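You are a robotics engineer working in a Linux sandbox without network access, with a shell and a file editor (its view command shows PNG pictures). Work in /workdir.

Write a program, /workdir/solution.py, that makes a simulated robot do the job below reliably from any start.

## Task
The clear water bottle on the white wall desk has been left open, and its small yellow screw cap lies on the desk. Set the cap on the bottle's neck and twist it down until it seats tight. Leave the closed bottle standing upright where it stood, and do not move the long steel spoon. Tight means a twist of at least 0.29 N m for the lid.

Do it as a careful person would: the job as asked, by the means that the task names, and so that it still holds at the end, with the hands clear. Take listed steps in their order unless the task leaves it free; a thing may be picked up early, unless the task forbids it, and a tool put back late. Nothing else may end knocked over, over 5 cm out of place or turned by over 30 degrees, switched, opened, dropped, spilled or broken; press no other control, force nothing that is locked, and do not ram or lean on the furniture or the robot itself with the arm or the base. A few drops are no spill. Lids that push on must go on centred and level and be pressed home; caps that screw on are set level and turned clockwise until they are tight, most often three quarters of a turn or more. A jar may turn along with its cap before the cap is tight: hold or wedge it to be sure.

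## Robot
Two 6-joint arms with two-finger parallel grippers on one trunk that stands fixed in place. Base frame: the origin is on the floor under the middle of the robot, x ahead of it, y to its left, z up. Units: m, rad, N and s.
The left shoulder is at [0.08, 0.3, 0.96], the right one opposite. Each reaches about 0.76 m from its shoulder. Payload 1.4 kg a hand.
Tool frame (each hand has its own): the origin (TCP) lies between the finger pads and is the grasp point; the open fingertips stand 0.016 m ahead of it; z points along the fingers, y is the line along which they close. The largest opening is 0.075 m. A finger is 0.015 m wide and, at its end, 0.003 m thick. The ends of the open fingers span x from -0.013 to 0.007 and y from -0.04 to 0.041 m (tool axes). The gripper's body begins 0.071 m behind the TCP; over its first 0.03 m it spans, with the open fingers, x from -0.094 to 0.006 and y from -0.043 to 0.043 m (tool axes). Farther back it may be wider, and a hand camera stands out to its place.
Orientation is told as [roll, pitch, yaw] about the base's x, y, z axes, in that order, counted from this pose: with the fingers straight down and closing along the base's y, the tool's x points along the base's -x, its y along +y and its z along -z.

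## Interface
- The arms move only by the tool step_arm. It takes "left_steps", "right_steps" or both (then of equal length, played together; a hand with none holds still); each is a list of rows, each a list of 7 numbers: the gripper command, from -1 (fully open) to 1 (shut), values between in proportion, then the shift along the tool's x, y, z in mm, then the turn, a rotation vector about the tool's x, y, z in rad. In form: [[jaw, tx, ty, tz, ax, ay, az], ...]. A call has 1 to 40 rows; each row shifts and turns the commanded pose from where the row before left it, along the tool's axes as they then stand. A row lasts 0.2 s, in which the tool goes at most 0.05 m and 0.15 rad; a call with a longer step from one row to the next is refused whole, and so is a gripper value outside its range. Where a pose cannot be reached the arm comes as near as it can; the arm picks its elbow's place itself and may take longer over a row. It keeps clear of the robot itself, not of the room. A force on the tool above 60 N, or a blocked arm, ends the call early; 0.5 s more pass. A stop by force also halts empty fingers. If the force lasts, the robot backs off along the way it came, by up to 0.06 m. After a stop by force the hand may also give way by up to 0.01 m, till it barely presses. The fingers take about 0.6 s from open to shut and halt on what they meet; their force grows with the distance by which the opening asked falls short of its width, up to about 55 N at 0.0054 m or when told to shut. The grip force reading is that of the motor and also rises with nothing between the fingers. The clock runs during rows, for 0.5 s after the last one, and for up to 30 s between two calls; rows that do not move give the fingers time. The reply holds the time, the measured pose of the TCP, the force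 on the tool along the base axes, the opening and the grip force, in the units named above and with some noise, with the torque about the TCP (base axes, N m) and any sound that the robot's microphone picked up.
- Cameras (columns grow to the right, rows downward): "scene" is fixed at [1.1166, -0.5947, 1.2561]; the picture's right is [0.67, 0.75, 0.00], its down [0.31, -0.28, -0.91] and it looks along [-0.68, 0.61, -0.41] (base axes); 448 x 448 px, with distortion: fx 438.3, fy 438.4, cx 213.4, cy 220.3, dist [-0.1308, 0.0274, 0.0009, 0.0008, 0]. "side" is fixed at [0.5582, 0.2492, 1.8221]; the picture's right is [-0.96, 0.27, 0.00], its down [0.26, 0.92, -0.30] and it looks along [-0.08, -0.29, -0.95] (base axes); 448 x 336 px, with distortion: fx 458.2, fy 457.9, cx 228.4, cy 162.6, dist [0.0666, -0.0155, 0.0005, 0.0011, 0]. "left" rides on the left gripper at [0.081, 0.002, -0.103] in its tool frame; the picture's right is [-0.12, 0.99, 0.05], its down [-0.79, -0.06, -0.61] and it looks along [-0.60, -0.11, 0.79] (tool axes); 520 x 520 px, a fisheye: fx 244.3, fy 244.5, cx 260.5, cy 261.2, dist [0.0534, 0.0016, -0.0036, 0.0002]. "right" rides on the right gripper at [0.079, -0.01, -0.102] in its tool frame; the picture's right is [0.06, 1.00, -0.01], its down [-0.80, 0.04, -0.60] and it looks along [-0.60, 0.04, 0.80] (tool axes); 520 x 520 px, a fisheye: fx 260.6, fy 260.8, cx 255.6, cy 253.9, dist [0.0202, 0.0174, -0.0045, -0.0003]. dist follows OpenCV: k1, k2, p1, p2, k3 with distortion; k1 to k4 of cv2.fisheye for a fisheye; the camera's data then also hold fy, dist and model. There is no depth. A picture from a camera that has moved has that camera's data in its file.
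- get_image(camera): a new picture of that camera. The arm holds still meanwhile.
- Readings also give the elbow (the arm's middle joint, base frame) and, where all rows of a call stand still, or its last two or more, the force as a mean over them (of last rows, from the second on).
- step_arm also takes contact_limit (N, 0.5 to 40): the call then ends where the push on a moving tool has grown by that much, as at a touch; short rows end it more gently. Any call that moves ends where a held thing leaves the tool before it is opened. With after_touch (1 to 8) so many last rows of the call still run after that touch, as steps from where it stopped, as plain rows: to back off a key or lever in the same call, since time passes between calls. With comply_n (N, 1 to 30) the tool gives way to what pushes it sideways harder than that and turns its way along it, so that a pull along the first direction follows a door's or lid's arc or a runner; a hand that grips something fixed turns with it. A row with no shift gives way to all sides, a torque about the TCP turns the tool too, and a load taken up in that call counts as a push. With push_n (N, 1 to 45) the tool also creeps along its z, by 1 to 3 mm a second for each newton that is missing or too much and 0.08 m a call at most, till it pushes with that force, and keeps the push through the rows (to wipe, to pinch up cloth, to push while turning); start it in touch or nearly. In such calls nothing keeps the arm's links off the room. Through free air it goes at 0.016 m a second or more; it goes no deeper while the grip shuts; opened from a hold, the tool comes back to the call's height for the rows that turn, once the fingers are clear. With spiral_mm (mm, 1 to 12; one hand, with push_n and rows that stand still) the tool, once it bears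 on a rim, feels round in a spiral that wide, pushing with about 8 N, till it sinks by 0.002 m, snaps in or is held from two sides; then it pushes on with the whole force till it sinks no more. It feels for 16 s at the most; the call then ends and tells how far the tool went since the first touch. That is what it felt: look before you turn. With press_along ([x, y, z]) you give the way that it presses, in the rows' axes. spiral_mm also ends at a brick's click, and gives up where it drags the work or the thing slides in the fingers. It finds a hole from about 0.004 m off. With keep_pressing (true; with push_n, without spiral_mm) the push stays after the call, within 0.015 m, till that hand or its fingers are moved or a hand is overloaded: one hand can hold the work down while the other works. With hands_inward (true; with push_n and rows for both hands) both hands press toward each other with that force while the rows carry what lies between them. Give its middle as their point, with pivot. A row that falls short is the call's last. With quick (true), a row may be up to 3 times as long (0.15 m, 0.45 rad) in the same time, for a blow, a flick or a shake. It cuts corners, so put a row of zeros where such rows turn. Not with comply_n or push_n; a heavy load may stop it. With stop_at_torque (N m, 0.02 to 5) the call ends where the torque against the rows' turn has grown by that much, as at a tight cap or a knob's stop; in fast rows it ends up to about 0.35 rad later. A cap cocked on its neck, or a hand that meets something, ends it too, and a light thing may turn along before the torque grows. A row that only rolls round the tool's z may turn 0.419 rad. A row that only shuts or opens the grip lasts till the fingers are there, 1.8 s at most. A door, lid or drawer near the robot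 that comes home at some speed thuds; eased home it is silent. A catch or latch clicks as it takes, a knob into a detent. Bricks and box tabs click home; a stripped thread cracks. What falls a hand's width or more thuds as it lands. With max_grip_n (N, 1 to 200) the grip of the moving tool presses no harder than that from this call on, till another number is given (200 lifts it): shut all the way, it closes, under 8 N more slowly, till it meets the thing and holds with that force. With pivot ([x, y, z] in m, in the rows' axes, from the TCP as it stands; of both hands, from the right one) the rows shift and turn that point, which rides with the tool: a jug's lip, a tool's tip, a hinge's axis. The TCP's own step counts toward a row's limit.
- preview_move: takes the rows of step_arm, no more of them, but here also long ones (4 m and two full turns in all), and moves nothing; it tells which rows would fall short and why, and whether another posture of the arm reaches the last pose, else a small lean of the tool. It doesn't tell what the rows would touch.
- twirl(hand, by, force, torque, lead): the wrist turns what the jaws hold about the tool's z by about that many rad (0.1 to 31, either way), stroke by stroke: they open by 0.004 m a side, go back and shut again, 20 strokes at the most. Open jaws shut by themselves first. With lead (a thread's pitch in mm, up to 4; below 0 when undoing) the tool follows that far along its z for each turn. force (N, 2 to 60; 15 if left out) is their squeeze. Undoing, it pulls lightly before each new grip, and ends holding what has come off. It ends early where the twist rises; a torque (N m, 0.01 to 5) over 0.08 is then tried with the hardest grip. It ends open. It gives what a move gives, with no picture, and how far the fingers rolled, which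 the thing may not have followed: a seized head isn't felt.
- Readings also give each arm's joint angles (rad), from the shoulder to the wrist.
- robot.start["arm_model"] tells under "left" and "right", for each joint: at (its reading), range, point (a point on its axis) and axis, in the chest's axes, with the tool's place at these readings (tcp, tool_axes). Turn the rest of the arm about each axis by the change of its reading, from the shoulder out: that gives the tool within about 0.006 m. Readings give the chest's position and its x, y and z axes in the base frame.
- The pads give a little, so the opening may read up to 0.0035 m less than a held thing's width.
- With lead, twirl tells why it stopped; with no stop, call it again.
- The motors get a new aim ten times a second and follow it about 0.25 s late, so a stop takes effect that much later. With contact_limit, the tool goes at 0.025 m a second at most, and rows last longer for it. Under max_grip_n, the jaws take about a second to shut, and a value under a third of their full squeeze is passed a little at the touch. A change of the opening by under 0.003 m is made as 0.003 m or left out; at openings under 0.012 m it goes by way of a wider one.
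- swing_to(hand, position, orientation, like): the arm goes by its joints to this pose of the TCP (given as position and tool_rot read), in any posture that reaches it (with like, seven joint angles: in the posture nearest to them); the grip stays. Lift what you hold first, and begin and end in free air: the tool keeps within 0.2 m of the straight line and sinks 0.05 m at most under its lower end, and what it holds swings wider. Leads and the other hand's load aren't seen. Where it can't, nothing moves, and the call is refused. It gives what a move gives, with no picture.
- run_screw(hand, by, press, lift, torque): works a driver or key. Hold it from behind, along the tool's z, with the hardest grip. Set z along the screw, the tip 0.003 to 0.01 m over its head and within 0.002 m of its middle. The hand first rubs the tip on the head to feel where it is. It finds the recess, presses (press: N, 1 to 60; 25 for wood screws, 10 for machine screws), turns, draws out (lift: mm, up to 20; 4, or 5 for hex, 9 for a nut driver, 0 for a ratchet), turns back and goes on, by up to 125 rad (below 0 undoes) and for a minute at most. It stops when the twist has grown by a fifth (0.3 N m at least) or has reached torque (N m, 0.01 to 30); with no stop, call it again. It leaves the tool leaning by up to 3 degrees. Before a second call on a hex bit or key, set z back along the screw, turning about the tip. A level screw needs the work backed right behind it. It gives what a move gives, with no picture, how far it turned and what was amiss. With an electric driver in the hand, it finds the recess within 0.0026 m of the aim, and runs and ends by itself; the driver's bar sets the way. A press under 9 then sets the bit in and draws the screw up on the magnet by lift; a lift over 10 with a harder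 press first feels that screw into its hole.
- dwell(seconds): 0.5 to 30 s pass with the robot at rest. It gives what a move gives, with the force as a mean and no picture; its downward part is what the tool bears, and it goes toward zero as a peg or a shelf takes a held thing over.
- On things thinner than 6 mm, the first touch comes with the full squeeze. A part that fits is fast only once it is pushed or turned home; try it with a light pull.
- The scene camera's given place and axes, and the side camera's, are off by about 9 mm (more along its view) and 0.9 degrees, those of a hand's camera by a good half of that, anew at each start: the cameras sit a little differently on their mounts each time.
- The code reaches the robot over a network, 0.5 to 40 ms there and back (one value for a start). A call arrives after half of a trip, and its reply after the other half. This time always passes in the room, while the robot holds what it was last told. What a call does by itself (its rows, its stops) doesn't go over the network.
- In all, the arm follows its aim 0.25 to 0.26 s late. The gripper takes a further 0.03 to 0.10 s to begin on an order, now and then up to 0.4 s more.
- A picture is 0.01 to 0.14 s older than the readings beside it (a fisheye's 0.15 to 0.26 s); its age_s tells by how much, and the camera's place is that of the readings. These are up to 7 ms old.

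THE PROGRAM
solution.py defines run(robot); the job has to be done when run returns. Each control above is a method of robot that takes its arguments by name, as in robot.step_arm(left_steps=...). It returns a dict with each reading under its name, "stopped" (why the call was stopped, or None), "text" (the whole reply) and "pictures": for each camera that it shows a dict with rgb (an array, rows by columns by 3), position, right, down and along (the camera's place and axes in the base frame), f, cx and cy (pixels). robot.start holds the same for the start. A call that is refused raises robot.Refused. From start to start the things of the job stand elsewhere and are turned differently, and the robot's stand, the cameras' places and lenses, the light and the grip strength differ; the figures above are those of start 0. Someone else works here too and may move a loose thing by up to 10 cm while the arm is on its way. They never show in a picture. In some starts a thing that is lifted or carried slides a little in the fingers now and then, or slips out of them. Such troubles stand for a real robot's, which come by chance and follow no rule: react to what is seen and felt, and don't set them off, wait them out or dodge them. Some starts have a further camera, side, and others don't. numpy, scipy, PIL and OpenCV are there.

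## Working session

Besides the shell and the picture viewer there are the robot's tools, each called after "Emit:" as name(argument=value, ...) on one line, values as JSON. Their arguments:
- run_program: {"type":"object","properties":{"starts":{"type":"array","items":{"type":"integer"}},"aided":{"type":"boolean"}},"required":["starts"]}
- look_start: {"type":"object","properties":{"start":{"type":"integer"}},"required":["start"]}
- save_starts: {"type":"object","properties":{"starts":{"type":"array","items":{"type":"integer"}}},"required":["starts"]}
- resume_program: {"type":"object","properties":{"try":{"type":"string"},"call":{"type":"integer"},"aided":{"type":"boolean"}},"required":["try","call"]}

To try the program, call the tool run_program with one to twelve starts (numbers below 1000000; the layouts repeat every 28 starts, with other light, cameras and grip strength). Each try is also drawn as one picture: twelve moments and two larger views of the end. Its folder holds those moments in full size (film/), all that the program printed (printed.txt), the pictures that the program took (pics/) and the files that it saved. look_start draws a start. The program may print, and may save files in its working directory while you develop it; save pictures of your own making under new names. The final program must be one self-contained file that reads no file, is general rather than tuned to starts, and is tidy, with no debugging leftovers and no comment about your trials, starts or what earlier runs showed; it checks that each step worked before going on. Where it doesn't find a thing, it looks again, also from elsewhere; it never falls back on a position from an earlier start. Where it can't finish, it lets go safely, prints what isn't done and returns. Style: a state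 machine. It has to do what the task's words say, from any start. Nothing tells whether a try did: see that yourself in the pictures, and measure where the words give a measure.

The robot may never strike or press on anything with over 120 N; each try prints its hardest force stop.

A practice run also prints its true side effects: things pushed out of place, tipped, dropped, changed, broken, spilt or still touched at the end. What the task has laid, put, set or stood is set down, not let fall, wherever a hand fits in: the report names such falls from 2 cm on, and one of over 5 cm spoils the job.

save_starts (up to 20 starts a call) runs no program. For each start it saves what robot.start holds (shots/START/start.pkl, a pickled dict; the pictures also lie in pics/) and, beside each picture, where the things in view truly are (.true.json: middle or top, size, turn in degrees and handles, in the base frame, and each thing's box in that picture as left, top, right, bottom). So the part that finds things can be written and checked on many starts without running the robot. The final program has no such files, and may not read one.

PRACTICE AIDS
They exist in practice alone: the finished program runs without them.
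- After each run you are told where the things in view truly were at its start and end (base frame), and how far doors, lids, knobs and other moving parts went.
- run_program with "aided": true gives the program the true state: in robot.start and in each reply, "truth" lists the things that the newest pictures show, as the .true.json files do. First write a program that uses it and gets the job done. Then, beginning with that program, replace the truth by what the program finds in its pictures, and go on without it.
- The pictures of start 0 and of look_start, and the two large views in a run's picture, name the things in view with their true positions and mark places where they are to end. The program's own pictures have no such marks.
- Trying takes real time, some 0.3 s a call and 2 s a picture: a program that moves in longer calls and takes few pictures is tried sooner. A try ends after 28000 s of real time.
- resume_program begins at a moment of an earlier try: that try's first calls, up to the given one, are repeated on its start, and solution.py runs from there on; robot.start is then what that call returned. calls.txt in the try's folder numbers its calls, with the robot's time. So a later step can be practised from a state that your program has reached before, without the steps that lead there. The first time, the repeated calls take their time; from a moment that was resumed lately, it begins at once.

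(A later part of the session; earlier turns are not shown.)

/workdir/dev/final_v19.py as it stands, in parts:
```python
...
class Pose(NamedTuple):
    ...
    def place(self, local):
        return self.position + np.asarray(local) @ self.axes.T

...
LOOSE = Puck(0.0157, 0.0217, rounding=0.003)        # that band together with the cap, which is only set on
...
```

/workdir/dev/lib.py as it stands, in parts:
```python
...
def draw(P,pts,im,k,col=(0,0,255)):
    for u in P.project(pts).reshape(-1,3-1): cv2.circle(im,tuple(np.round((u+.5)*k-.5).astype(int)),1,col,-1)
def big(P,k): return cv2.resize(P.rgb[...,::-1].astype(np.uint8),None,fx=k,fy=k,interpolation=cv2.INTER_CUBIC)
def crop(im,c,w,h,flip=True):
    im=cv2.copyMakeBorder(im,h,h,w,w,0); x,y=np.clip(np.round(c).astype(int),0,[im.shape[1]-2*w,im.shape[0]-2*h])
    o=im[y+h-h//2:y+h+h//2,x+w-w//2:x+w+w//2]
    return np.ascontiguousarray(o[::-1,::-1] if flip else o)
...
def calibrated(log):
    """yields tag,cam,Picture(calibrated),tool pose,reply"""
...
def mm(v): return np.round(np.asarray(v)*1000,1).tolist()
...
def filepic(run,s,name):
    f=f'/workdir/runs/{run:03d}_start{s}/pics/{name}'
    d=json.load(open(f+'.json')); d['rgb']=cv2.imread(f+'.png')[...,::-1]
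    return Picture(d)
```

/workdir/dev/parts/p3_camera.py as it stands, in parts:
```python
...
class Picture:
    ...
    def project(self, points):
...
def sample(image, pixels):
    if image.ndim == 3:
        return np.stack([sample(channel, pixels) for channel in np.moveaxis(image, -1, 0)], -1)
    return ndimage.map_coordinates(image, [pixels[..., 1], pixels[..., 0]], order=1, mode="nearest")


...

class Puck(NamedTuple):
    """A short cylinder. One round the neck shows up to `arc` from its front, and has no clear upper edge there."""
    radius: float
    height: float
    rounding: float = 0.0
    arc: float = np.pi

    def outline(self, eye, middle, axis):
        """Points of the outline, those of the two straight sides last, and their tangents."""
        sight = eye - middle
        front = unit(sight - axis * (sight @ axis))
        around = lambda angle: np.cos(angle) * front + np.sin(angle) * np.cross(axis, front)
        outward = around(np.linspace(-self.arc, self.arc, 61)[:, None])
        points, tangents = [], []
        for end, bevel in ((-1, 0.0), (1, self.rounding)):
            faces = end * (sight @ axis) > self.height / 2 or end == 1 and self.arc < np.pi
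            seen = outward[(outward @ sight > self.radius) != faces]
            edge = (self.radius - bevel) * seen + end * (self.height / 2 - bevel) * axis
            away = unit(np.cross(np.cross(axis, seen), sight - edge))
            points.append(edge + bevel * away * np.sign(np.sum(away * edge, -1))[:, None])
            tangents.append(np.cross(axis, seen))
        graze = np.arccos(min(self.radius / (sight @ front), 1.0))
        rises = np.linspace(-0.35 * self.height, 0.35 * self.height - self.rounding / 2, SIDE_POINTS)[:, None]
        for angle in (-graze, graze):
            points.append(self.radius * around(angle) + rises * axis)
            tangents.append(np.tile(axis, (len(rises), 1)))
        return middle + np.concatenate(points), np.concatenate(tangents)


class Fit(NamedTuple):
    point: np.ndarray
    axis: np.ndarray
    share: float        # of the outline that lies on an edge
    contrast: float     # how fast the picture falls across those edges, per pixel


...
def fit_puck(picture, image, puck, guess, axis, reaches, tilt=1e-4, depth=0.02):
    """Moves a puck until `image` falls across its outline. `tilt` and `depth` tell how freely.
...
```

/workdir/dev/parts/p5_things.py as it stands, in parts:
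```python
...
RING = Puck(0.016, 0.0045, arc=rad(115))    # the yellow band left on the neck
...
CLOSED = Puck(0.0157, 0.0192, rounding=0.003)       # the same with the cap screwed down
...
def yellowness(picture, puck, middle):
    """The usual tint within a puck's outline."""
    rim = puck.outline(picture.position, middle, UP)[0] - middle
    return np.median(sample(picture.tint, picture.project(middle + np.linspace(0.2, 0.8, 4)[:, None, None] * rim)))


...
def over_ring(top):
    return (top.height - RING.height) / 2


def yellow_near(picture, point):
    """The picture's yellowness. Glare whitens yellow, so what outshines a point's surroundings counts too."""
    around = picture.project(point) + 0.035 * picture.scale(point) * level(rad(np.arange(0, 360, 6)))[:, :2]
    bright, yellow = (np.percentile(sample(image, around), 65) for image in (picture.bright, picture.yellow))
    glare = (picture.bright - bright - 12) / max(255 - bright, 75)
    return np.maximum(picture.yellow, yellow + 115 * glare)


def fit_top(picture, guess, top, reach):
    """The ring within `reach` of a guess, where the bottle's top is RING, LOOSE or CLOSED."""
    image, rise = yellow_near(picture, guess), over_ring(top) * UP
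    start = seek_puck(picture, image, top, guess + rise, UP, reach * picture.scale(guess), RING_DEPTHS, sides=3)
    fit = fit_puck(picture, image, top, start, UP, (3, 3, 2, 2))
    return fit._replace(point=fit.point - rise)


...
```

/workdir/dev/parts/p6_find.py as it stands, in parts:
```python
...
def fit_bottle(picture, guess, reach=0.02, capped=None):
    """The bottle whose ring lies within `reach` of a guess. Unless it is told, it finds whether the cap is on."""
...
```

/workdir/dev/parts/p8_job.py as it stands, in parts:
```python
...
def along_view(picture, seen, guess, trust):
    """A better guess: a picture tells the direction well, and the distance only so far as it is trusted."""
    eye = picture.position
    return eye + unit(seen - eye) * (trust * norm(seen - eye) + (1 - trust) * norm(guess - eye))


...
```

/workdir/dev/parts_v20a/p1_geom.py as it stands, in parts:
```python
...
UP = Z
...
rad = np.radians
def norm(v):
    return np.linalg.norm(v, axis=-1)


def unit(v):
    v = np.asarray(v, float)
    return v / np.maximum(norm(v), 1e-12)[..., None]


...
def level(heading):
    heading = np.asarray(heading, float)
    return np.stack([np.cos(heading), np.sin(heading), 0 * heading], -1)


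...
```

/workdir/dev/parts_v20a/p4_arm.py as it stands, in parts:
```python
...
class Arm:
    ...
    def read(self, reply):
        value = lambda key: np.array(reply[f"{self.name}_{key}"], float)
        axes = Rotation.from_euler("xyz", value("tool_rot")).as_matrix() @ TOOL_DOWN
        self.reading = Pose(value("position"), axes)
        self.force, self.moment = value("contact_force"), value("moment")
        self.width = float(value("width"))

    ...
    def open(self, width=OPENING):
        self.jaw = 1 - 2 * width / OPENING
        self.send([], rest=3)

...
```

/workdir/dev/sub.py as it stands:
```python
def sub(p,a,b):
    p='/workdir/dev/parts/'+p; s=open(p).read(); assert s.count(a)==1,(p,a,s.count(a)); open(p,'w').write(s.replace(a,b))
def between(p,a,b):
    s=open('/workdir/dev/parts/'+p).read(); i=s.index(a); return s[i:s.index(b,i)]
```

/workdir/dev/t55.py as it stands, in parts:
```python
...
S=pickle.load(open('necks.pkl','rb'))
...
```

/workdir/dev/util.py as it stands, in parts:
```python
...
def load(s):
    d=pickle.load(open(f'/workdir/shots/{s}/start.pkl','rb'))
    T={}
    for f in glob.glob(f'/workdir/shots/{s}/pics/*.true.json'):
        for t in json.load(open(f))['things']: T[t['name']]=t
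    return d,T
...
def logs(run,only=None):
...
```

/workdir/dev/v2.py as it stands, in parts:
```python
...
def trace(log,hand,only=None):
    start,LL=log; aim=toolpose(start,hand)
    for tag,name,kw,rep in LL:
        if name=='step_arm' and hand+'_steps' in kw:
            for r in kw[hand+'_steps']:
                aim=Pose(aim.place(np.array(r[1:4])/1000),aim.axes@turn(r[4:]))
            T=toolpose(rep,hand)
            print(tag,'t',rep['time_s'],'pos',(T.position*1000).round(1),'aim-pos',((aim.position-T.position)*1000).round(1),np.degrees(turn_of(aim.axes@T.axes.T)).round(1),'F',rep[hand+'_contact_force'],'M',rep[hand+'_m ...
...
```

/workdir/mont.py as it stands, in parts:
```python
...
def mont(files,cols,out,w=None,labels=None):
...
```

View /workdir/m1.png

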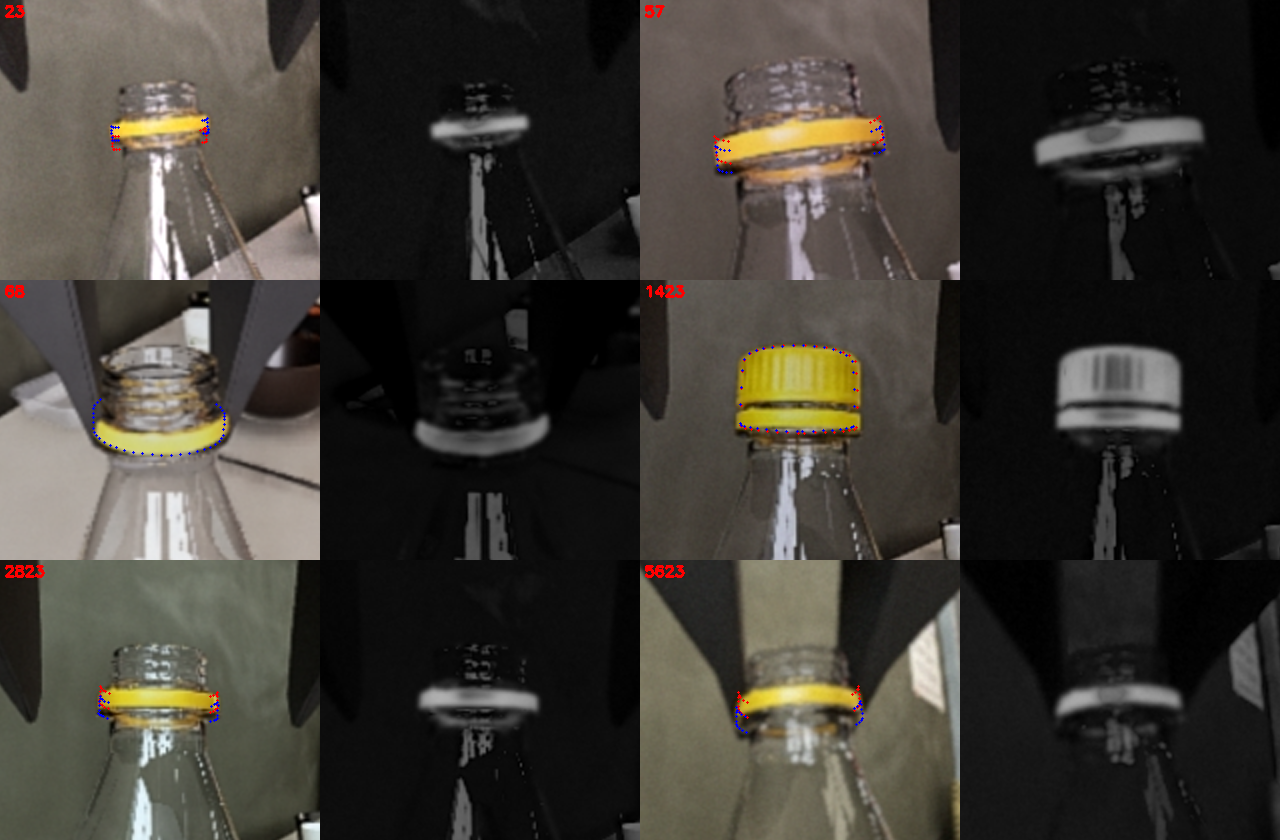

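```bash
cd /workdir/dev; python - <<'E'
from sub import *
sub('p3_camera.py',"""        points, tangents = [], []
        for end, bevel in ((-1, 0.0), (1, self.rounding)):
            faces = end * (sight @ axis) > self.height / 2 or end == 1 and self.arc < np.pi
            seen = outward[(outward @ sight > self.radius) != faces]
""","""        in_front = outward @ sight > self.radius
        lower, upper = (in_front != (end * (sight @ axis) > self.height / 2) for end in (-1, 1))
        if self.arc < np.pi:
            lower, upper = in_front, upper & ~in_front
        points, tangents = [], []
        for end, bevel, seen in ((-1, 0.0, outward[lower]), (1, self.rounding, outward[upper])):
""")
E
python t71.py;  python t70.py | grep -v '^   [12] '
```

```text
kind 0 368
[[ 0.42  0.49 -8.46  0.    0.19  0.31]
 [ 0.58  0.58 -1.52  0.    0.89  0.99]
 [ 0.71  0.73 -0.28  0.    1.78  1.82]
 [ 0.93  0.92  0.    0.03  4.1   4.04]
 [ 1.    1.    0.85  0.39  7.77  7.79]
 [ 1.    1.    3.06  4.62 10.4  10.29]
 [ 1.    1.    5.02  5.45 16.18 14.97]]
   (27, 57, '036_left') [0.74 0.76 5.02 5.38 1.02 5.3 ]
   (27, 57, '048_left') [0.73 0.75 3.2  5.45 1.78 4.05]
   (28, 1412, '068_left') [ 0.52  0.52 -0.16  0.28  3.5   3.74]
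   (28, 1401, '028_left') [ 0.66  0.49 -1.3   4.16  5.42  2.72]
   (27, 57, '057_left') [0.71 0.76 1.63 5.4  0.79 5.09]
kind 1 384
[[  0.3    0.37 -10.53   0.     0.27   0.27]
 [  0.39   0.45  -5.     0.     0.6    0.61]
 [  0.63   0.6   -0.52   0.     1.24   1.18]
 [  0.73   0.73   0.     0.04   3.92   3.85]
 [  0.78   0.79   1.91   4.16   7.65   7.86]
 [  0.82   0.84   4.12   5.05   9.77   9.28]
 [  0.92   0.92   7.94   5.13  11.39  11.39]]
   (29, 1412, '030_left') [ 0.38  0.38 -1.9   0.36  4.68  5.04]
   (30, 2823, '052_left') [0.66 0.65 2.02 5.13 5.04 1.63]
   (30, 2823, '055_left') [0.67 0.71 1.91 5.12 5.04 1.64]
   (30, 2823, '059_left') [0.67 0.67 2.24 5.12 4.92 1.64]
   (27, 68, '035_left') [0.37 0.37 0.   0.   3.93 3.93]
kind 2 111
[[ 0.44  0.44 -3.19  0.    0.73  0.72]
 [ 0.55  0.6  -0.41  0.    0.86  0.86]
 [ 0.77  0.75 -0.16  0.    1.68  1.68]
 [ 0.99  0.96  0.01  0.02  4.33  4.36]
 [ 1.    1.    0.54  0.14  7.29  7.29]
 [ 1.    1.    2.26  0.38  9.4   9.41]
 [ 1.    1.    3.21  0.62 14.35 14.34]]
   (17, 81, '318_left') [0.9  0.96 2.62 0.38 8.82 8.73]
   (28, 1423, '297_left') [ 0.44  0.44 -3.19  0.62  3.66  4.24]
   (28, 1423, '303_left') [ 0.49  0.51 -1.65  0.25  4.01  4.  ]
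   (17, 74, '280_left') [1.   0.97 3.21 0.41 5.25 5.14]
kind 3 92
[[ 0.52  0.59 -4.91  0.    1.07  0.88]
 [ 0.55  0.6  -0.88  0.    1.26  1.05]
 [ 0.64  0.67 -0.37  0.    1.57  1.57]
 [ 0.88  0.86  0.    0.04  4.08  4.06]
 [ 0.96  0.96  0.32  0.2   6.95  6.94]
 [ 0.99  0.99  1.15  0.28  8.32  8.32]
 [ 1.    1.    1.5   0.72  8.39  8.38]]
   (28, 1423, '307_left') [ 0.56  0.6  -4.91  0.72  4.47  4.4 ]
   (28, 1423, '313_left') [ 0.55  0.59 -0.64  0.09  4.57  4.6 ]
   (17, 83, '308_left') [0.82 0.79 1.5  0.31 1.36 1.05]
   (28, 1412, '333_left') [ 0.62  0.6  -0.09  0.28  3.97  3.73]
   (34, 830835, '330_left') [ 0.78  0.59 -0.42  0.14  6.95  6.84]
near 1 high 1 226
   0 side [-3.6 -2.   0.4  2.   2.8] 1.21 up [-4.4 -1.7 -0.9  0.1 10.6] share [0.52 0.57 0.68 0.89]
   3 side [-3.6 -1.9  0.4  2.   2.8] 1.21 up [-2.9 -1.8 -0.9  0.1 10.6] share [0.53 0.59 0.7  0.89]
near 1 high 0 47
   0 side [-1.2 -0.5  1.5  3.6  4.7] 1.29 up [-3.1 -2.3 -1.2 -0.2  8.6] share [0.26 0.37 0.61 0.79]
   3 side [-1.1 -0.4  1.5  3.7  4.7] 1.29 up [-3.2 -2.3 -1.3 -0.4  8.5] share [0.45 0.48 0.64 0.79]
near 0 high 1 226
   0 side [-4.4 -1.5  0.3  1.2  1.5] 0.95 up [-2.8 -2.3 -0.7  0.9 11.8] share [0.55 0.61 0.71 0.91]
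   3 side [-3.8 -0.8  0.2  1.1  1.7] 0.64 up [-2.8 -2.3 -0.7  0.8 11.8] share [0.62 0.72 0.79 0.92]
near 0 high 0 47
   0 side [-2.7 -2.4 -0.9  0.3  0.7] 0.81 up [-3.1 -2.7 -1.   0.6 10.7] share [0.68 0.71 0.82 0.97]
   3 side [-3.1 -2.6 -1.  -0.   0.7] 0.85 up [-3.2 -2.8 -1.   0.5 10.7] share [0.85 0.85 0.87 0.99]
```

```bash
cd /workdir/dev; cat > t74.py <<'E'
import os; os.environ['OMP_NUM_THREADS']=os.environ['OPENBLAS_NUM_THREADS']='1'
from lib import *
from multiprocessing import Pool
cv2.setNumThreads(1)
W=pickle.load(open('watch2.pkl','rb'))
def one(x):
    rng=np.random.default_rng(x[1])
    P=filepic(*x); g=P.position+0.24*unit(P.axes[:,2]*[1,1,0])-0.02*UP; g=along_view(P,fit_top(P,g,RING,0.05).point,g,0)+rng.normal(size=3)*0.01
    b=fit_bottle(P,g,0.04,False); s=unit(P.position-b.ring)
    f=fit_puck(P,yellow_near(P,b.ring),RING,b.ring,b.axis,(3,3,2,2))
    return [b.match,f.share,np.degrees(s[2]),np.degrees(s@b.axis)]
if __name__=='__main__':
    J=[(*k,L[0]) for k,L in W.items()]
    R=np.array(Pool(2).map(one,J),float); print(np.percentile(R,[0,2,5,10,50,90,100],axis=0).round(2))
    for i in {*np.argsort(R[:,0])[:4],*np.argsort(R[:,1])[:4],*np.argsort(R[:,3])[:4]}: print('  ',J[i],R[i].round(2))
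E
python - <<'E'
from sub import *
sub('p3_camera.py',"        if self.arc < np.pi:\n","        if self.arc < np.pi and unit(sight) @ axis > -0.07:\n")
E
python t74.py; sed -i 's/axis > -0.07:/axis > 2:/' parts/p3_camera.py; python t74.py; sed -i 's/axis > 2:/axis > -0.07:/' parts/p3_camera.py
```

```text
[[ 0.37  0.68 -1.72  0.17]
 [ 0.4   0.76 -1.08  0.8 ]
 [ 0.43  0.82 -0.6   2.31]
 [ 0.46  0.85  0.54  3.84]
 [ 0.59  0.95  4.97  6.88]
 [ 0.7   1.    7.85  8.5 ]
 [ 0.88  1.   10.09 11.42]]
   (16, 66, '071_right') [0.37 0.92 8.6  7.83]
   (22, 187, '069_right') [0.4  0.93 0.07 0.52]
   (17, 77, '041_right') [0.5  0.78 3.08 5.96]
   (17, 81, '068_right') [ 0.4   0.82  9.78 10.67]
   (28, 1403, '040_right') [ 0.46  0.68  1.8  11.42]
   (33, 939398, '081_right') [ 0.39  0.96 -1.27  0.17]
   (33, 830835, '089_right') [ 0.44  0.95 -0.63  0.67]
   (17, 82, '154_right') [ 0.48  0.99 -1.72  1.17]
   (23, 925739, '040_right') [0.42 0.75 2.   7.83]
   (28, 1416, '069_right') [0.49 0.73 0.94 8.16]
[[ 0.37  0.68 -1.69  0.3 ]
 [ 0.41  0.76 -1.07  0.74]
 [ 0.43  0.82 -0.6   2.41]
 [ 0.46  0.85  0.54  3.84]
 [ 0.58  0.95  4.97  6.88]
 [ 0.7   1.    7.85  8.5 ]
 [ 0.88  1.   10.09 11.42]]
   (16, 66, '071_right') [0.37 0.92 8.6  7.83]
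   (22, 187, '069_right') [0.4  0.88 0.07 0.53]
   (17, 77, '041_right') [0.52 0.78 3.1  6.13]
   (28, 1403, '040_right') [ 0.46  0.68  1.8  11.42]
   (17, 81, '068_right') [ 0.4   0.82  9.78 10.67]
   (33, 939398, '081_right') [ 0.41  0.89 -1.24  0.3 ]
   (33, 830835, '089_right') [ 0.44  0.95 -0.63  0.67]
   (17, 82, '154_right') [ 0.48  0.99 -1.69  0.95]
   (23, 925739, '040_right') [0.42 0.75 2.   7.83]
   (28, 1416, '069_right') [0.49 0.73 0.94 8.16]
```

```bash
cd /workdir/dev; python - <<'E'
from sub import *
old=open('parts_v19/p3_camera.py').read(); old=old[old.index('class Puck'):old.index('class Fit')]
sub('p3_camera.py',between('p3_camera.py','class Puck','class Fit'),old)
E
python t71.py | grep -v "^   (";  python t70.py | grep -v '^   [12] '; diff -r parts_v19 parts
```

```text
kind 0 368
[[ 0.42  0.52 -4.16  0.    0.19  0.22]
 [ 0.58  0.6  -1.07  0.    0.89  0.91]
 [ 0.71  0.71 -0.21  0.    1.78  1.77]
 [ 0.93  0.92  0.    0.03  4.1   4.05]
 [ 1.    1.    0.53  0.25  7.77  7.78]
 [ 1.    1.    1.96  0.68 10.4  10.29]
 [ 1.    1.    3.5   1.24 16.18 14.97]]
kind 1 384
[[  0.3    0.37 -10.53   0.     0.27   0.27]
 [  0.39   0.45  -1.87   0.     0.6    0.61]
 [  0.63   0.59  -0.5    0.     1.24   1.2 ]
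 [  0.73   0.71  -0.     0.04   3.92   3.92]
 [  0.78   0.78   0.41   0.22   7.65   7.65]
 [  0.82   0.82   1.89   0.62   9.77   9.28]
 [  0.92   0.92   3.93   1.42  11.39  11.39]]
kind 2 111
[[ 0.44  0.44 -3.19  0.    0.73  0.72]
 [ 0.55  0.6  -0.41  0.    0.86  0.86]
 [ 0.77  0.75 -0.16  0.    1.68  1.68]
 [ 0.99  0.96  0.01  0.02  4.33  4.36]
 [ 1.    1.    0.54  0.14  7.29  7.29]
 [ 1.    1.    2.26  0.38  9.4   9.41]
 [ 1.    1.    3.21  0.62 14.35 14.34]]
kind 3 92
[[ 0.52  0.59 -4.91  0.    1.07  0.88]
 [ 0.55  0.6  -0.88  0.    1.26  1.05]
 [ 0.64  0.67 -0.37  0.    1.57  1.57]
 [ 0.88  0.86  0.    0.04  4.08  4.06]
 [ 0.96  0.96  0.32  0.2   6.95  6.94]
 [ 0.99  0.99  1.15  0.28  8.32  8.32]
 [ 1.    1.    1.5   0.72  8.39  8.38]]
near 1 high 1 226
   0 side [-3.6 -2.   0.4  2.   2.8] 1.21 up [-4.4 -1.7 -0.9  0.1 10.6] share [0.52 0.57 0.68 0.89]
   3 side [-3.6 -1.9  0.4  2.   2.8] 1.21 up [-2.9 -1.8 -0.9  0.1 10.6] share [0.53 0.59 0.7  0.89]
near 1 high 0 47
   0 side [-1.2 -0.5  1.5  3.6  4.7] 1.29 up [-3.1 -2.3 -1.2 -0.2  8.6] share [0.26 0.37 0.61 0.79]
   3 side [-1.1 -0.4  1.5  3.7  4.7] 1.29 up [-3.2 -2.3 -1.3 -0.4  8.5] share [0.45 0.48 0.64 0.79]
near 0 high 1 226
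   0 side [-4.5 -1.5  0.2  1.2  1.5] 0.95 up [-2.8 -2.3 -0.7  0.9 11.8] share [0.55 0.61 0.71 0.91]
   3 side [-3.8 -0.8  0.2  1.1  1.7] 0.65 up [-2.8 -2.3 -0.7  0.9 11.8] share [0.62 0.72 0.79 0.92]
near 0 high 0 47
   0 side [-2.7 -2.4 -0.9  0.3  0.7] 0.8 up [-3.1 -2.7 -1.   0.6 10.7] share [0.66 0.71 0.82 0.97]
   3 side [-3.1 -2.6 -1.  -0.   0.7] 0.85 up [-3.2 -2.8 -1.   0.5 10.7] share [0.85 0.85 0.87 0.99]
diff -r parts_v19/p3_camera.py parts/p3_camera.py
20a21
>         self.bright = np.minimum(red, green)
diff -r parts_v19/p5_things.py parts/p5_things.py
13c13,14
< DEPTHS = 0.85, 0.92, 1.0, 1.08, 1.16
---
> # the distances at which they are sought, as shares of the guessed one
> CAP_DEPTHS, RING_DEPTHS = (0.85, 0.92, 1.0, 1.08, 1.16), np.geomspace(0.85, 1.16, 9)
24c25
<     depths, depth = ((1.0,), 0.0005) if distance_known else (DEPTHS, 0.02)
---
>     depths, depth = ((1.0,), 0.0005) if distance_known else (CAP_DEPTHS, 0.02)
36a38,45
> def yellow_near(picture, point):
>     """The picture's yellowness. Glare whitens yellow, so what outshines a point's surroundings counts too."""
>     around = picture.project(point) + 0.035 * picture.scale(point) * level(rad(np.arange(0, 360, 6)))[:, :2]
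>     bright, yellow = (np.percentile(sample(image, around), 65) for image in (picture.bright, picture.yellow))
>     glare = (picture.bright - bright - 12) / max(255 - bright, 75)
>     return np.maximum(picture.yellow, yellow + 115 * glare)
> 
> 
39,41c48,50
<     rise, depths = over_ring(top) * UP, np.geomspace(DEPTHS[0], DEPTHS[-1], 9)
<     start = seek_puck(picture, picture.yellow, top, guess + rise, UP, reach * picture.scale(guess), depths, sides=3)
<     fit = fit_puck(picture, picture.yellow, top, start, UP, (3, 3, 2, 2))
---
>     image, rise = yellow_near(picture, guess), over_ring(top) * UP
>     start = seek_puck(picture, image, top, guess + rise, UP, reach * picture.scale(guess), RING_DEPTHS, sides=3)
>     fit = fit_puck(picture, image, top, start, UP, (3, 3, 2, 2))
49c58
<     image = cv2.fillConvexPoly(picture.yellow.copy(), hull, 0)
---
>     image = cv2.fillConvexPoly(yellow_near(picture, guess), hull, 0)
53c62
<         puck, depths, depth = RING, DEPTHS, 0.02
---
>         puck, depths, depth = RING, RING_DEPTHS, 0.02
diff -r parts_v19/p6_find.py parts/p6_find.py
20,21c20,21
< def fit_bottle(picture, guess, reach=0.02):
<     """The bottle, open or capped, whose ring lies within `reach` of a guess."""
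---
> def fit_bottle(picture, guess, reach=0.02, capped=None):
>     """The bottle whose ring lies within `reach` of a guess. Unless it is told, it finds whether the cap is on."""
24,25c24,26
<     if fits[top].share < max(0.66, 0.8 * fits[RING].share):
<         top = RING
---
>     if capped is None:
>         capped = fits[top].share > max(0.7, 0.8 * fits[RING].share)
>     top = top if capped else RING
27c28,29
<     fit = fit_puck(picture, picture.yellow, top, bottle.at(over_ring(top)), bottle.axis, (2, 2), depth=0.001)
---
>     middle = bottle.at(over_ring(top))
>     fit = fit_puck(picture, yellow_near(picture, middle), top, middle, bottle.axis, (2, 2), depth=0.001)
29c31
<     return bottle._replace(match=bottle.match * min(1.0, fit.share / 0.8), capped=top != RING)
---
>     return bottle._replace(match=bottle.match * min(1.0, fit.share / 0.8), capped=capped)
diff -r parts_v19/p8_job.py parts/p8_job.py
127,128c127,128
<     def see_bottle(self, picture):
<         bottle = fit_bottle(picture, self.ring, 0.04)
---
>     def see_bottle(self, picture, capped=None):
>         bottle = fit_bottle(picture, self.ring, 0.04, capped)
205,206c205,206
<         self.swing(arm, watch_pose(arm, self.ring))
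<         bottle = self.see_bottle(arm.look())
---
>         self.swing(arm, watch_pose(arm, self.ring).shifted(0.015 * self.elsewhere[1] * UP))
>         bottle = self.see_bottle(arm.look(), self.capped)
```

```bash
cd /workdir/dev; cat > t75.py <<'E'
from t71 import *
def one(a):
    x,g=a; P=filepic(*x[:3]); t=CLOSED if x[4] else RING; reach=0.012 if x[5]<0.06 else 0.02
    f=fit_top(P,g,t,reach); s=unit(P.position-g); up=unit(UP-s*s[2])
    return [2*x[4]+(x[5]<0.06),np.degrees(np.arcsin(s[2])),f.share,1000*(f.point-g)@up,1000*(f.point-g)@-s]
if __name__=='__main__':
    R=np.array(Pool(2).map(one,S),float)
    for kind in range(4):
        for lo,hi in ((-40,-8),(-8,0),(0,8),(8,20),(20,90)):
            r=R[(R[:,0]==kind)&(R[:,1]>lo)&(R[:,1]<=hi)]
            if len(r): print(kind,lo,hi,len(r),'share',np.percentile(r[:,2],[0,10,50]).round(2),'up',np.percentile(r[:,3],[10,50,90]).round(1),'far',np.percentile(r[:,4],[10,50,90]).round(1))
    for i in np.argsort(np.where(R[:,0]%2==0,R[:,2],9))[:10]: print(S[i][0][:3],R[i].round(2))
E
python t75.py
```

```text
0 -40 -8 13 share [0.62 0.65 0.68] up [-6.  -2.5 -0.2] far [-21.8  -8.5  -3. ]
0 -8 0 18 share [0.64 0.71 0.76] up [-5.3 -2.   0.3] far [-21.5  -5.    5.6]
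0 0 8 18 share [0.62 0.69 0.93] up [-3.7 -1.7  0.4] far [-15.4  -0.1  10. ]
0 8 20 58 share [0.74 0.81 0.88] up [-4.7 -1.4  4.2] far [-6.6 -0.8  9.5]
0 20 90 261 share [0.52 0.73 0.92] up [-5.6 -0.1  4.2] far [-12.6  -2.7   5.5]
1 -40 -8 31 share [0.55 0.59 0.67] up [-4.2  1.1  1.5] far [-14.7  -6.5  -3.5]
1 -8 0 27 share [0.55 0.6  0.63] up [-2.4  1.8  2.9] far [ 2.9  7.6 14.1]
1 0 8 27 share [0.48 0.64 0.68] up [-5.1 -3.2  2.2] far [-4.6  7.6 16.5]
1 8 20 113 share [0.42 0.68 0.75] up [-5.6  0.6  4.1] far [-7.9  2.6 16.3]
1 20 90 186 share [0.37 0.54 0.7 ] up [-6.1 -0.3  3.8] far [-10.2   1.5  11.1]
2 -40 -8 2 share [0.44 0.45 0.47] up [-3.5 -3.  -2.5] far [2.7 4.7 6.7]
2 -8 0 4 share [0.71 0.74 0.89] up [-5.6 -4.5 -3.7] far [-3.   5.1 10.2]
2 0 8 3 share [0.9  0.91 0.91] up [-3.6 -1.4 -1.3] far [-3.3  6.9  7.7]
2 8 20 11 share [0.75 0.89 0.99] up [-4.6 -0.4  4.3] far [-17.9   0.3  12.3]
2 20 90 91 share [0.58 0.79 0.96] up [-5.1  0.7  4.5] far [-12.6  -3.4   9.3]
3 -40 -8 2 share [0.59 0.59 0.6 ] up [-1.8 -1.6 -1.5] far [ 7.8  9.2 10.5]
3 -8 0 4 share [0.62 0.67 0.78] up [-5.6 -5.5 -3. ] far [ 8.1 15.4 15.7]
3 8 20 17 share [0.67 0.74 0.89] up [-4.2  3.2  3.7] far [-16.8  12.2  13.6]
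3 20 90 69 share [0.59 0.68 0.86] up [-6.4  1.1  4.4] far [-13.1  -3.7  12.7]
(28, 1423, '297_left') [ 2.   -8.73  0.44 -3.62  2.17]
(28, 1423, '303_left') [ 2.   -9.23  0.51 -2.36  7.25]
(28, 1412, '068_left') [  0.    21.43   0.52   3.09 -12.16]
(29, 189932, '026_left') [ 0.   20.53  0.55 -2.23  1.11]
(29, 1412, '094_left') [  0.    21.33   0.58   3.27 -12.86]
(27, 68, '026_left') [  0.    22.45   0.58   3.88 -11.4 ]
(28, 1412, '026_left') [  0.    21.62   0.58   5.36 -11.93]
(29, 1412, '026_left') [  0.    21.5    0.58   4.55 -13.44]
(16, 68, '325_left') [  2.    24.83   0.58   5.14 -12.78]
(16, 68, '024_left') [  0.    25.6    0.58   4.21 -11.74]
```

```bash
cd /workdir/dev; cat > t76.py <<'E'
import glob,re,numpy as np,collections,sys
D=collections.defaultdict(list)
for f in sorted(glob.glob('/workdir/runs/0*/trace.txt')):
    run=int(f.split('/')[-2][:3])
    if run<int(sys.argv[1]) or run in(20,21,22): continue
    tag='';grip=False
    for l in open(f):
        if not l.startswith(' ') and not l.startswith('carry') and not l.startswith('TROUBLE'): tag=l.strip(); grip=False
        if l.startswith('  width'): grip=True
        m=re.match(r'\s+(ring|cap|bottle|body|in hand) \[.*?\] ([\d.]+)',l)
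        if m: D[tag,m[1],grip].append((float(m[2]),f.split('/')[-2]))
for k,v in D.items():
    v.sort(); print(k,len(v),np.percentile([x[0] for x in v],[1,5,50]).round(2),v[:4])
E
python t76.py 16
```

```text
('study', 'bottle', False) 267 [0.46 0.6  0.74] [(0.41, '034_start542679'), (0.42, '034_start542679'), (0.46, '034_start542679'), (0.46, '034_start542679')]
('shift_bottle', 'ring', False) 368 [0.67 0.77 0.97] [(0.6, '028_start1401'), (0.62, '029_start2801'), (0.64, '031_start5623'), (0.66, '027_start169')]
('shift_bottle', 'ring', True) 384 [0.63 0.66 0.74] [(0.59, '016_start60'), (0.59, '031_start5623'), (0.6, '017_start74'), (0.62, '017_start74')]
('pick_cap', 'cap', False) 198 [0.81 0.9  0.99] [(0.29, '034_start542679'), (0.73, '028_start1426'), (0.81, '016_start68'), (0.84, '028_start1426')]
('pick_cap', 'in hand', True) 47 [0.86 0.88 0.95] [(0.85, '018_start87'), (0.88, '017_start72'), (0.88, '017_start83'), (0.88, '018_start123')]
('bring_cap', 'in hand', False) 95 [0.78 0.82 0.92] [(0.75, '018_start114'), (0.78, '017_start72'), (0.78, '017_start78'), (0.78, '018_start106')]
('bring_cap', 'ring', False) 48 [0.83 0.94 0.99] [(0.77, '034_start542679'), (0.89, '034_start1412'), (0.93, '017_start83'), (0.95, '018_start106')]
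('bring_cap', 'bottle', False) 48 [0.33 0.41 0.58] [(0.33, '016_start66'), (0.34, '028_start1416'), (0.4, '017_start81'), (0.43, '016_start66')]
('seat_cap', 'in hand', False) 226 [0.77 0.81 0.92] [(0.74, '034_start1412'), (0.75, '018_start123'), (0.77, '017_start78'), (0.77, '018_start123')]
('hold_bottle', 'body', False) 213 [0.35 0.43 0.64] [(0.3, '017_start73'), (0.35, '028_start1409'), (0.35, '034_start1412'), (0.37, '017_start74')]
('regrip', 'cap', False) 336 [0.78 0.85 0.97] [(0.53, '016_start61'), (0.71, '016_start65'), (0.71, '016_start65'), (0.78, '018_start108')]
('put_back', 'ring', False) 111 [0.64 0.88 1.  ] [(0.58, '028_start1423'), (0.62, '028_start1423'), (0.82, '016_start61'), (0.84, '034_start830835')]
('put_back', 'ring', True) 92 [0.6  0.83 0.93] [(0.45, '028_start1423'), (0.62, '028_start1423'), (0.64, '028_start1423'), (0.78, '034_start830835')]
('resume', 'bottle', False) 5 [0.11 0.12 0.33] [(0.11, '034_start542679'), (0.17, '034_start542679'), (0.33, '034_start542679'), (0.43, '034_start542679')]
('reach_cap', 'ring', False) 3 [0.79 0.79 0.79] [(0.79, '034_start542679'), (0.79, '034_start542679'), (0.99, '016_start65')]
('reach_cap', 'cap', False) 9 [0.85 0.89 0.97] [(0.84, '016_start65'), (0.97, '016_start65'), (0.97, '034_start542679'), (0.97, '034_start542679')]
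```

```bash
cd /workdir/dev; cat > t77.py <<'E'
from t71 import *
def one(i):
    x,g=S[i]; P=filepic(*x[:3]); t=CLOSED if x[4] else RING; rng=np.random.default_rng(i); reach=rng.choice([0.012,0.025])
    d=rng.uniform(0.02,0.1); h=g+d*level(rng.uniform(0,6.28)); true=fit_top(P,g,t,0.02).point
    f=fit_top(P,h,t,reach)
    return [x[4],f.share,norm(f.point-h)<2*reach,1000*norm(f.point-true),1000*d]
if __name__=='__main__':
    I=[i for i,(x,g) in enumerate(S) if x[5]>0.06]
    R=np.array(Pool(2).map(one,I),float)
    for c in(0,1):
        r=R[(R[:,0]==c)&(R[:,2]==1)&(R[:,3]>10)]; print(c,len(r),np.percentile(r[:,1],[50,90,95,98,100]).round(2)); print(r[np.argsort(-r[:,1])[:8],1:].round(2))
E
python t77.py; grep -h -A3 '^hold_bottle' ../runs/0{16,17,18,28,34}*/trace.txt | grep body | awk 'NR%3!=0{print $5}' | sort -n | head -8 | tr '\n' ' '
```

```text
0 208 [0.26 0.56 0.65 0.74 0.82]
[[  0.82   1.    71.56  72.47]
 [  0.78   1.    94.27  97.19]
 [  0.74   1.    61.49  50.92]
 [  0.74   1.    64.9   61.28]
 [  0.74   1.    84.38  63.53]
 [  0.73   1.    74.38  97.65]
 [  0.7    1.    74.97  67.09]
 [  0.68   1.   107.02  96.99]]
1 67 [0.15 0.49 0.53 0.63 0.69]
[[  0.69   1.   110.94  96.56]
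 [  0.66   1.    46.39  36.93]
 [  0.56   1.   102.29  97.11]
 [  0.53   1.    28.88  38.71]
 [  0.52   1.    91.73  80.98]
 [  0.51   1.    75.54  67.94]
 [  0.51   1.    63.66  77.1 ]
 [  0.48   1.    47.55  68.95]]
0.61 0.62 0.63 0.64 0.65 0.67 0.67 0.67 
```

```bash
cd /workdir/dev; cat > t77.py <<'E'
from t71 import *
def one(i,pic=False):
    x,g=S[i]; P=filepic(*x[:3]); t=CLOSED if x[4] else RING; rng=np.random.default_rng(i); reach=rng.choice([0.012,0.025])
    d=rng.uniform(0.02,0.1); h=g+d*level(rng.uniform(0,6.28)); T=fit_top(P,g,t,0.02); true=T.point
    f=fit_top(P,h,t,reach); o=O.fit_top(P,h,O.CLOSED if x[4] else O.RING,reach)
    if pic:
        im=big(P,1.5); draw(P,t.outline(P.position,f.point+over_ring(t)*UP,UP)[0][::2],im,1.5); return crop(im,P.project(f.point)*1.5,210,210)
    return [x[4],f.share*(norm(f.point-h)<2*reach)*(norm(f.point-true)>0.01),o.share*(norm(o.point-h)<2*reach)*(norm(o.point-true)>0.01),f.contrast,T.contrast,i]
if __name__=='__main__':
    I=[i for i,(x,g) in enumerate(S) if x[5]>0.06]
    R=np.array(Pool(2).map(one,I),float); thr=np.where(R[:,0],0.4,0.55); bad=R[:,1]>thr
    print(len(R),bad.sum(),(R[:,2]>thr).sum(),'contrast false',np.sort(R[bad,3]).round(0),'true',np.percentile(R[:,4],[0,2,10,50]).round(0))
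    r=R[bad][np.argsort(-R[bad,1])][:18]
    mont([one(int(i),True) for i in r[:,5]],6,'/workdir/m1.png',labels=[f'{a:.2f} {b:.2f} c{c:.0f}' for a,b,c in r[:,1:4]])
E
python t77.py
```

```text
479 30 18 contrast false [ 6.  7.  7.  8. 10. 10. 10. 12. 14. 15. 16. 19. 21. 22. 23. 24. 28. 29. 31. 31. 32. 32. 33. 34. 34. 36. 37. 38. 40. 44.] true [17. 22. 27. 34.]
```

View /workdir/m1.png

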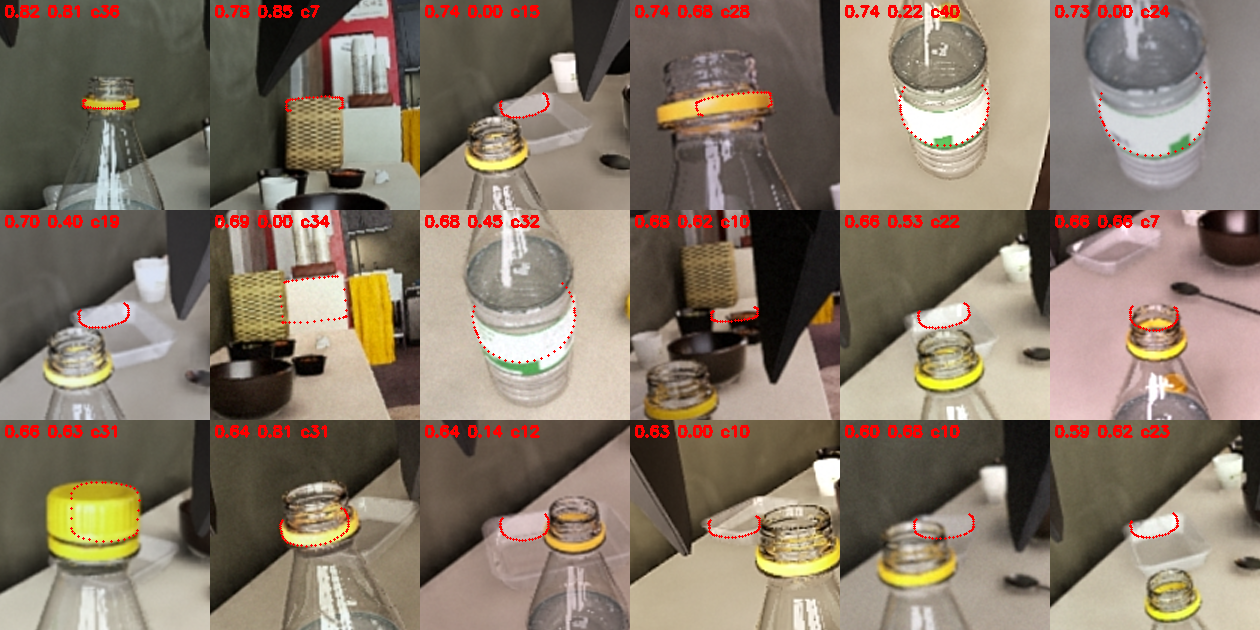

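```bash
cd /workdir/dev; python - <<'E'
from sub import *
sub('p5_things.py',between('p5_things.py',"def yellow_near","def fit_top"),'''def yellow_near(picture, point):
    """The picture's yellowness. Glare whitens yellow: what outshines a point's surroundings next to it counts too."""
    scale = picture.scale(point)
    around = picture.project(point) + 0.035 * scale * level(rad(np.arange(0, 360, 6)))[:, :2]
    bright, yellow = (np.percentile(sample(image, around), 65) for image in (picture.bright, picture.yellow))
    glare = (picture.bright - bright - 12) / max(255 - bright, 75)
    return np.clip(yellow + 115 * glare, picture.yellow, ndimage.maximum_filter(picture.yellow, int(0.03 * scale) + 1))


''')
E
python t77.py; python t71.py | grep -v "^   (" | awk 'NR%8<5 && NR%8>0';  python t70.py | grep -v '^   [12] '; python t68.py | grep -v "^   ("
```

```text
479 22 18 contrast false [ 7.  7.  8.  9. 10. 10. 11. 12. 13. 13. 14. 15. 19. 28. 31. 31. 33. 33. 34. 36. 37. 44.] true [17. 22. 27. 34.]
kind 0 368
[[ 0.42  0.52 -4.16  0.    0.19  0.22]
 [ 0.58  0.6  -1.07  0.    0.89  0.91]
 [ 0.71  0.71 -0.21  0.    1.78  1.77]
kind 1 384
[[  0.3    0.37 -10.53   0.     0.27   0.27]
 [  0.39   0.45  -1.87   0.     0.6    0.61]
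 [  0.63   0.59  -0.5    0.     1.24   1.2 ]
kind 2 111
[[ 0.44  0.44 -3.19  0.    0.73  0.72]
 [ 0.55  0.6  -0.41  0.    0.86  0.86]
 [ 0.77  0.75 -0.16  0.    1.68  1.68]
kind 3 92
[[ 0.52  0.59 -4.91  0.    1.07  0.88]
 [ 0.55  0.6  -0.88  0.    1.26  1.05]
 [ 0.64  0.67 -0.37  0.    1.57  1.57]
near 1 high 1 226
   0 side [-3.6 -2.   0.4  2.   2.8] 1.21 up [-4.4 -1.7 -0.9  0.1 10.6] share [0.52 0.57 0.68 0.89]
   3 side [-3.6 -1.9  0.4  2.   2.8] 1.21 up [-2.9 -1.8 -0.9  0.1 10.6] share [0.53 0.59 0.7  0.89]
near 1 high 0 47
   0 side [-1.2 -0.5  1.5  3.6  4.7] 1.29 up [-3.1 -2.3 -1.2 -0.2  8.6] share [0.26 0.37 0.61 0.79]
   3 side [-1.1 -0.4  1.5  3.7  4.7] 1.29 up [-3.2 -2.3 -1.3 -0.4  8.5] share [0.45 0.48 0.64 0.79]
near 0 high 1 226
   0 side [-4.5 -1.5  0.2  1.2  1.5] 0.95 up [-2.8 -2.3 -0.7  0.9 11.8] share [0.55 0.61 0.71 0.91]
   3 side [-3.8 -0.8  0.2  1.1  1.7] 0.65 up [-2.8 -2.3 -0.7  0.9 11.8] share [0.62 0.72 0.79 0.92]
near 0 high 0 47
   0 side [-2.7 -2.4 -0.9  0.3  0.7] 0.8 up [-3.1 -2.7 -1.   0.6 10.7] share [0.66 0.71 0.82 0.97]
   3 side [-3.1 -2.6 -1.  -0.   0.7] 0.84 up [-3.2 -2.8 -1.   0.5 10.7] share [0.85 0.85 0.87 0.99]
kind 0 235 capped old/new [0. 0.]
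[[  0.56   0.57  -5.78   0.     0.   227.76]
 [  0.59   0.59  -2.     0.     0.   233.65]
 [  0.64   0.64  -0.97   0.     0.   236.66]
 [  0.75   0.75   0.     0.     0.   248.58]
 [  0.81   0.82   0.16   0.52   0.24 256.8 ]
 [  0.84   0.84   1.12   0.93   0.52 263.7 ]
 [  0.91   0.91   2.25   1.52   0.79 268.14]]
kind 1 134 capped old/new [130. 134.]
[[  0.43   0.6  -31.04   0.     0.   234.87]
 [  0.45   0.61 -18.85   0.     0.   241.34]
 [  0.62   0.66  -5.32   0.     0.   243.77]
 [  0.74   0.75   0.     0.01   0.   253.04]
 [  0.81   0.81   1.15   1.07   0.72 262.59]
 [  0.85   0.85   1.91  12.89   9.14 267.64]
 [  0.9    0.9    2.19  13.92  12.94 270.67]]
kind 2 114 capped old/new [0. 0.]
[[  0.23   0.37 -55.9    0.     0.   232.6 ]
 [  0.33   0.41  -8.69   0.     0.   234.89]
 [  0.44   0.46  -2.36   0.01   0.   238.93]
 [  0.59   0.58   0.02   0.09   0.29 245.19]
 [  0.7    0.7    1.7    0.86   2.22 250.67]
 [  0.81   0.8    5.41   1.57   4.91 253.01]
 [  0.86   0.88   7.07   3.37   8.01 257.  ]]
```

```bash
cd /workdir/dev; cat > t78.py <<'E'
import os; os.environ['OMP_NUM_THREADS']=os.environ['OPENBLAS_NUM_THREADS']='1'
from lib import *
import final_v19 as O
for d in sorted(glob.glob('/workdir/runs/0*_start*/trace.txt')):
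    if '\nresume' not in open(d).read() and '021_start187' not in d: continue
    run=int(d.split('/')[-2][:3]); s=int(d.split('/')[-2].split('_start')[1]); L=logs(run,s)
    if not L: continue
    out=[]
    for n,(tag,c,P,T,rep) in enumerate(calibrated(L[s])):
        if tag=='study' and run!=34:
            g=T.place(0.135*Z); o=O.fit_bottle(P,g,0.04); b=fit_bottle(P,g,0.04); sh=max(fit_top(P,g,t,0.04).share for t in (LOOSE,CLOSED))
            out.append(f'S{int(o.capped)}{int(b.capped)}:{sh:.2f}')
        if tag=='resume':
            g=P.position+0.24*unit(P.axes[:,2]*[1,1,0])-0.02*UP; g=along_view(P,fit_top(P,g,CLOSED,0.05).point,g,0)+0.005
            o=O.fit_bottle(P,g,0.04); b=fit_bottle(P,g,0.04,True); out.append(f'[W {o.match:.2f} {b.match:.2f} {mm(norm(b.ring-P.position))}]')
    print(run,s,*out)
E
time python t78.py
```

```text
16 65 S00:0.66 S00:0.41 S11:1.00 [W 0.54 0.37 252.2] S11:1.00 S11:0.99
20 161 S00:0.51 S11:0.89 [W 0.67 0.54 241.7] S11:0.88 [W 0.61 0.62 242.0] S11:0.89 S11:0.90 S11:0.88 S11:0.88 S00:0.44 S00:0.48 S00:0.49
21 187 S00:0.44 S00:0.47 S11:1.00 [W 0.19 0.49 236.9] S11:0.96 [W 0.16 0.43 238.0] S11:1.00 [W 0.21 0.50 233.2] S11:0.99
21 189 S00:0.49 S11:1.00 [W 0.21 0.59 241.5] S11:1.00
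22 169 S00:0.49 S00:0.51 S00:0.66 S00:0.49 S11:1.00 [W 0.68 0.67 246.2] S11:1.00 S11:1.00
22 187 S00:0.44 S00:0.47 S11:0.93 [W 0.19 0.44 232.7] S11:0.93 S11:0.89
22 192 S00:0.45 S11:0.96 [W 0.78 0.78 242.2] S11:0.95
34 542679 [W 0.35 0.46 244.6] [W 0.29 0.55 236.1] [W 0.43 0.52 239.3] [W 0.18 0.42 244.9]
real	0m46.293s
user	0m45.018s
sys	0m1.192s
```

```bash
cd /workdir/dev; python - <<'E'
from sub import *
sub('p6_find.py',"max(0.7, 0.8 * fits[RING].share)","max(0.75, 0.8 * fits[RING].share)")
E
./build.sh
```

```text
1581 ../solution.py
```

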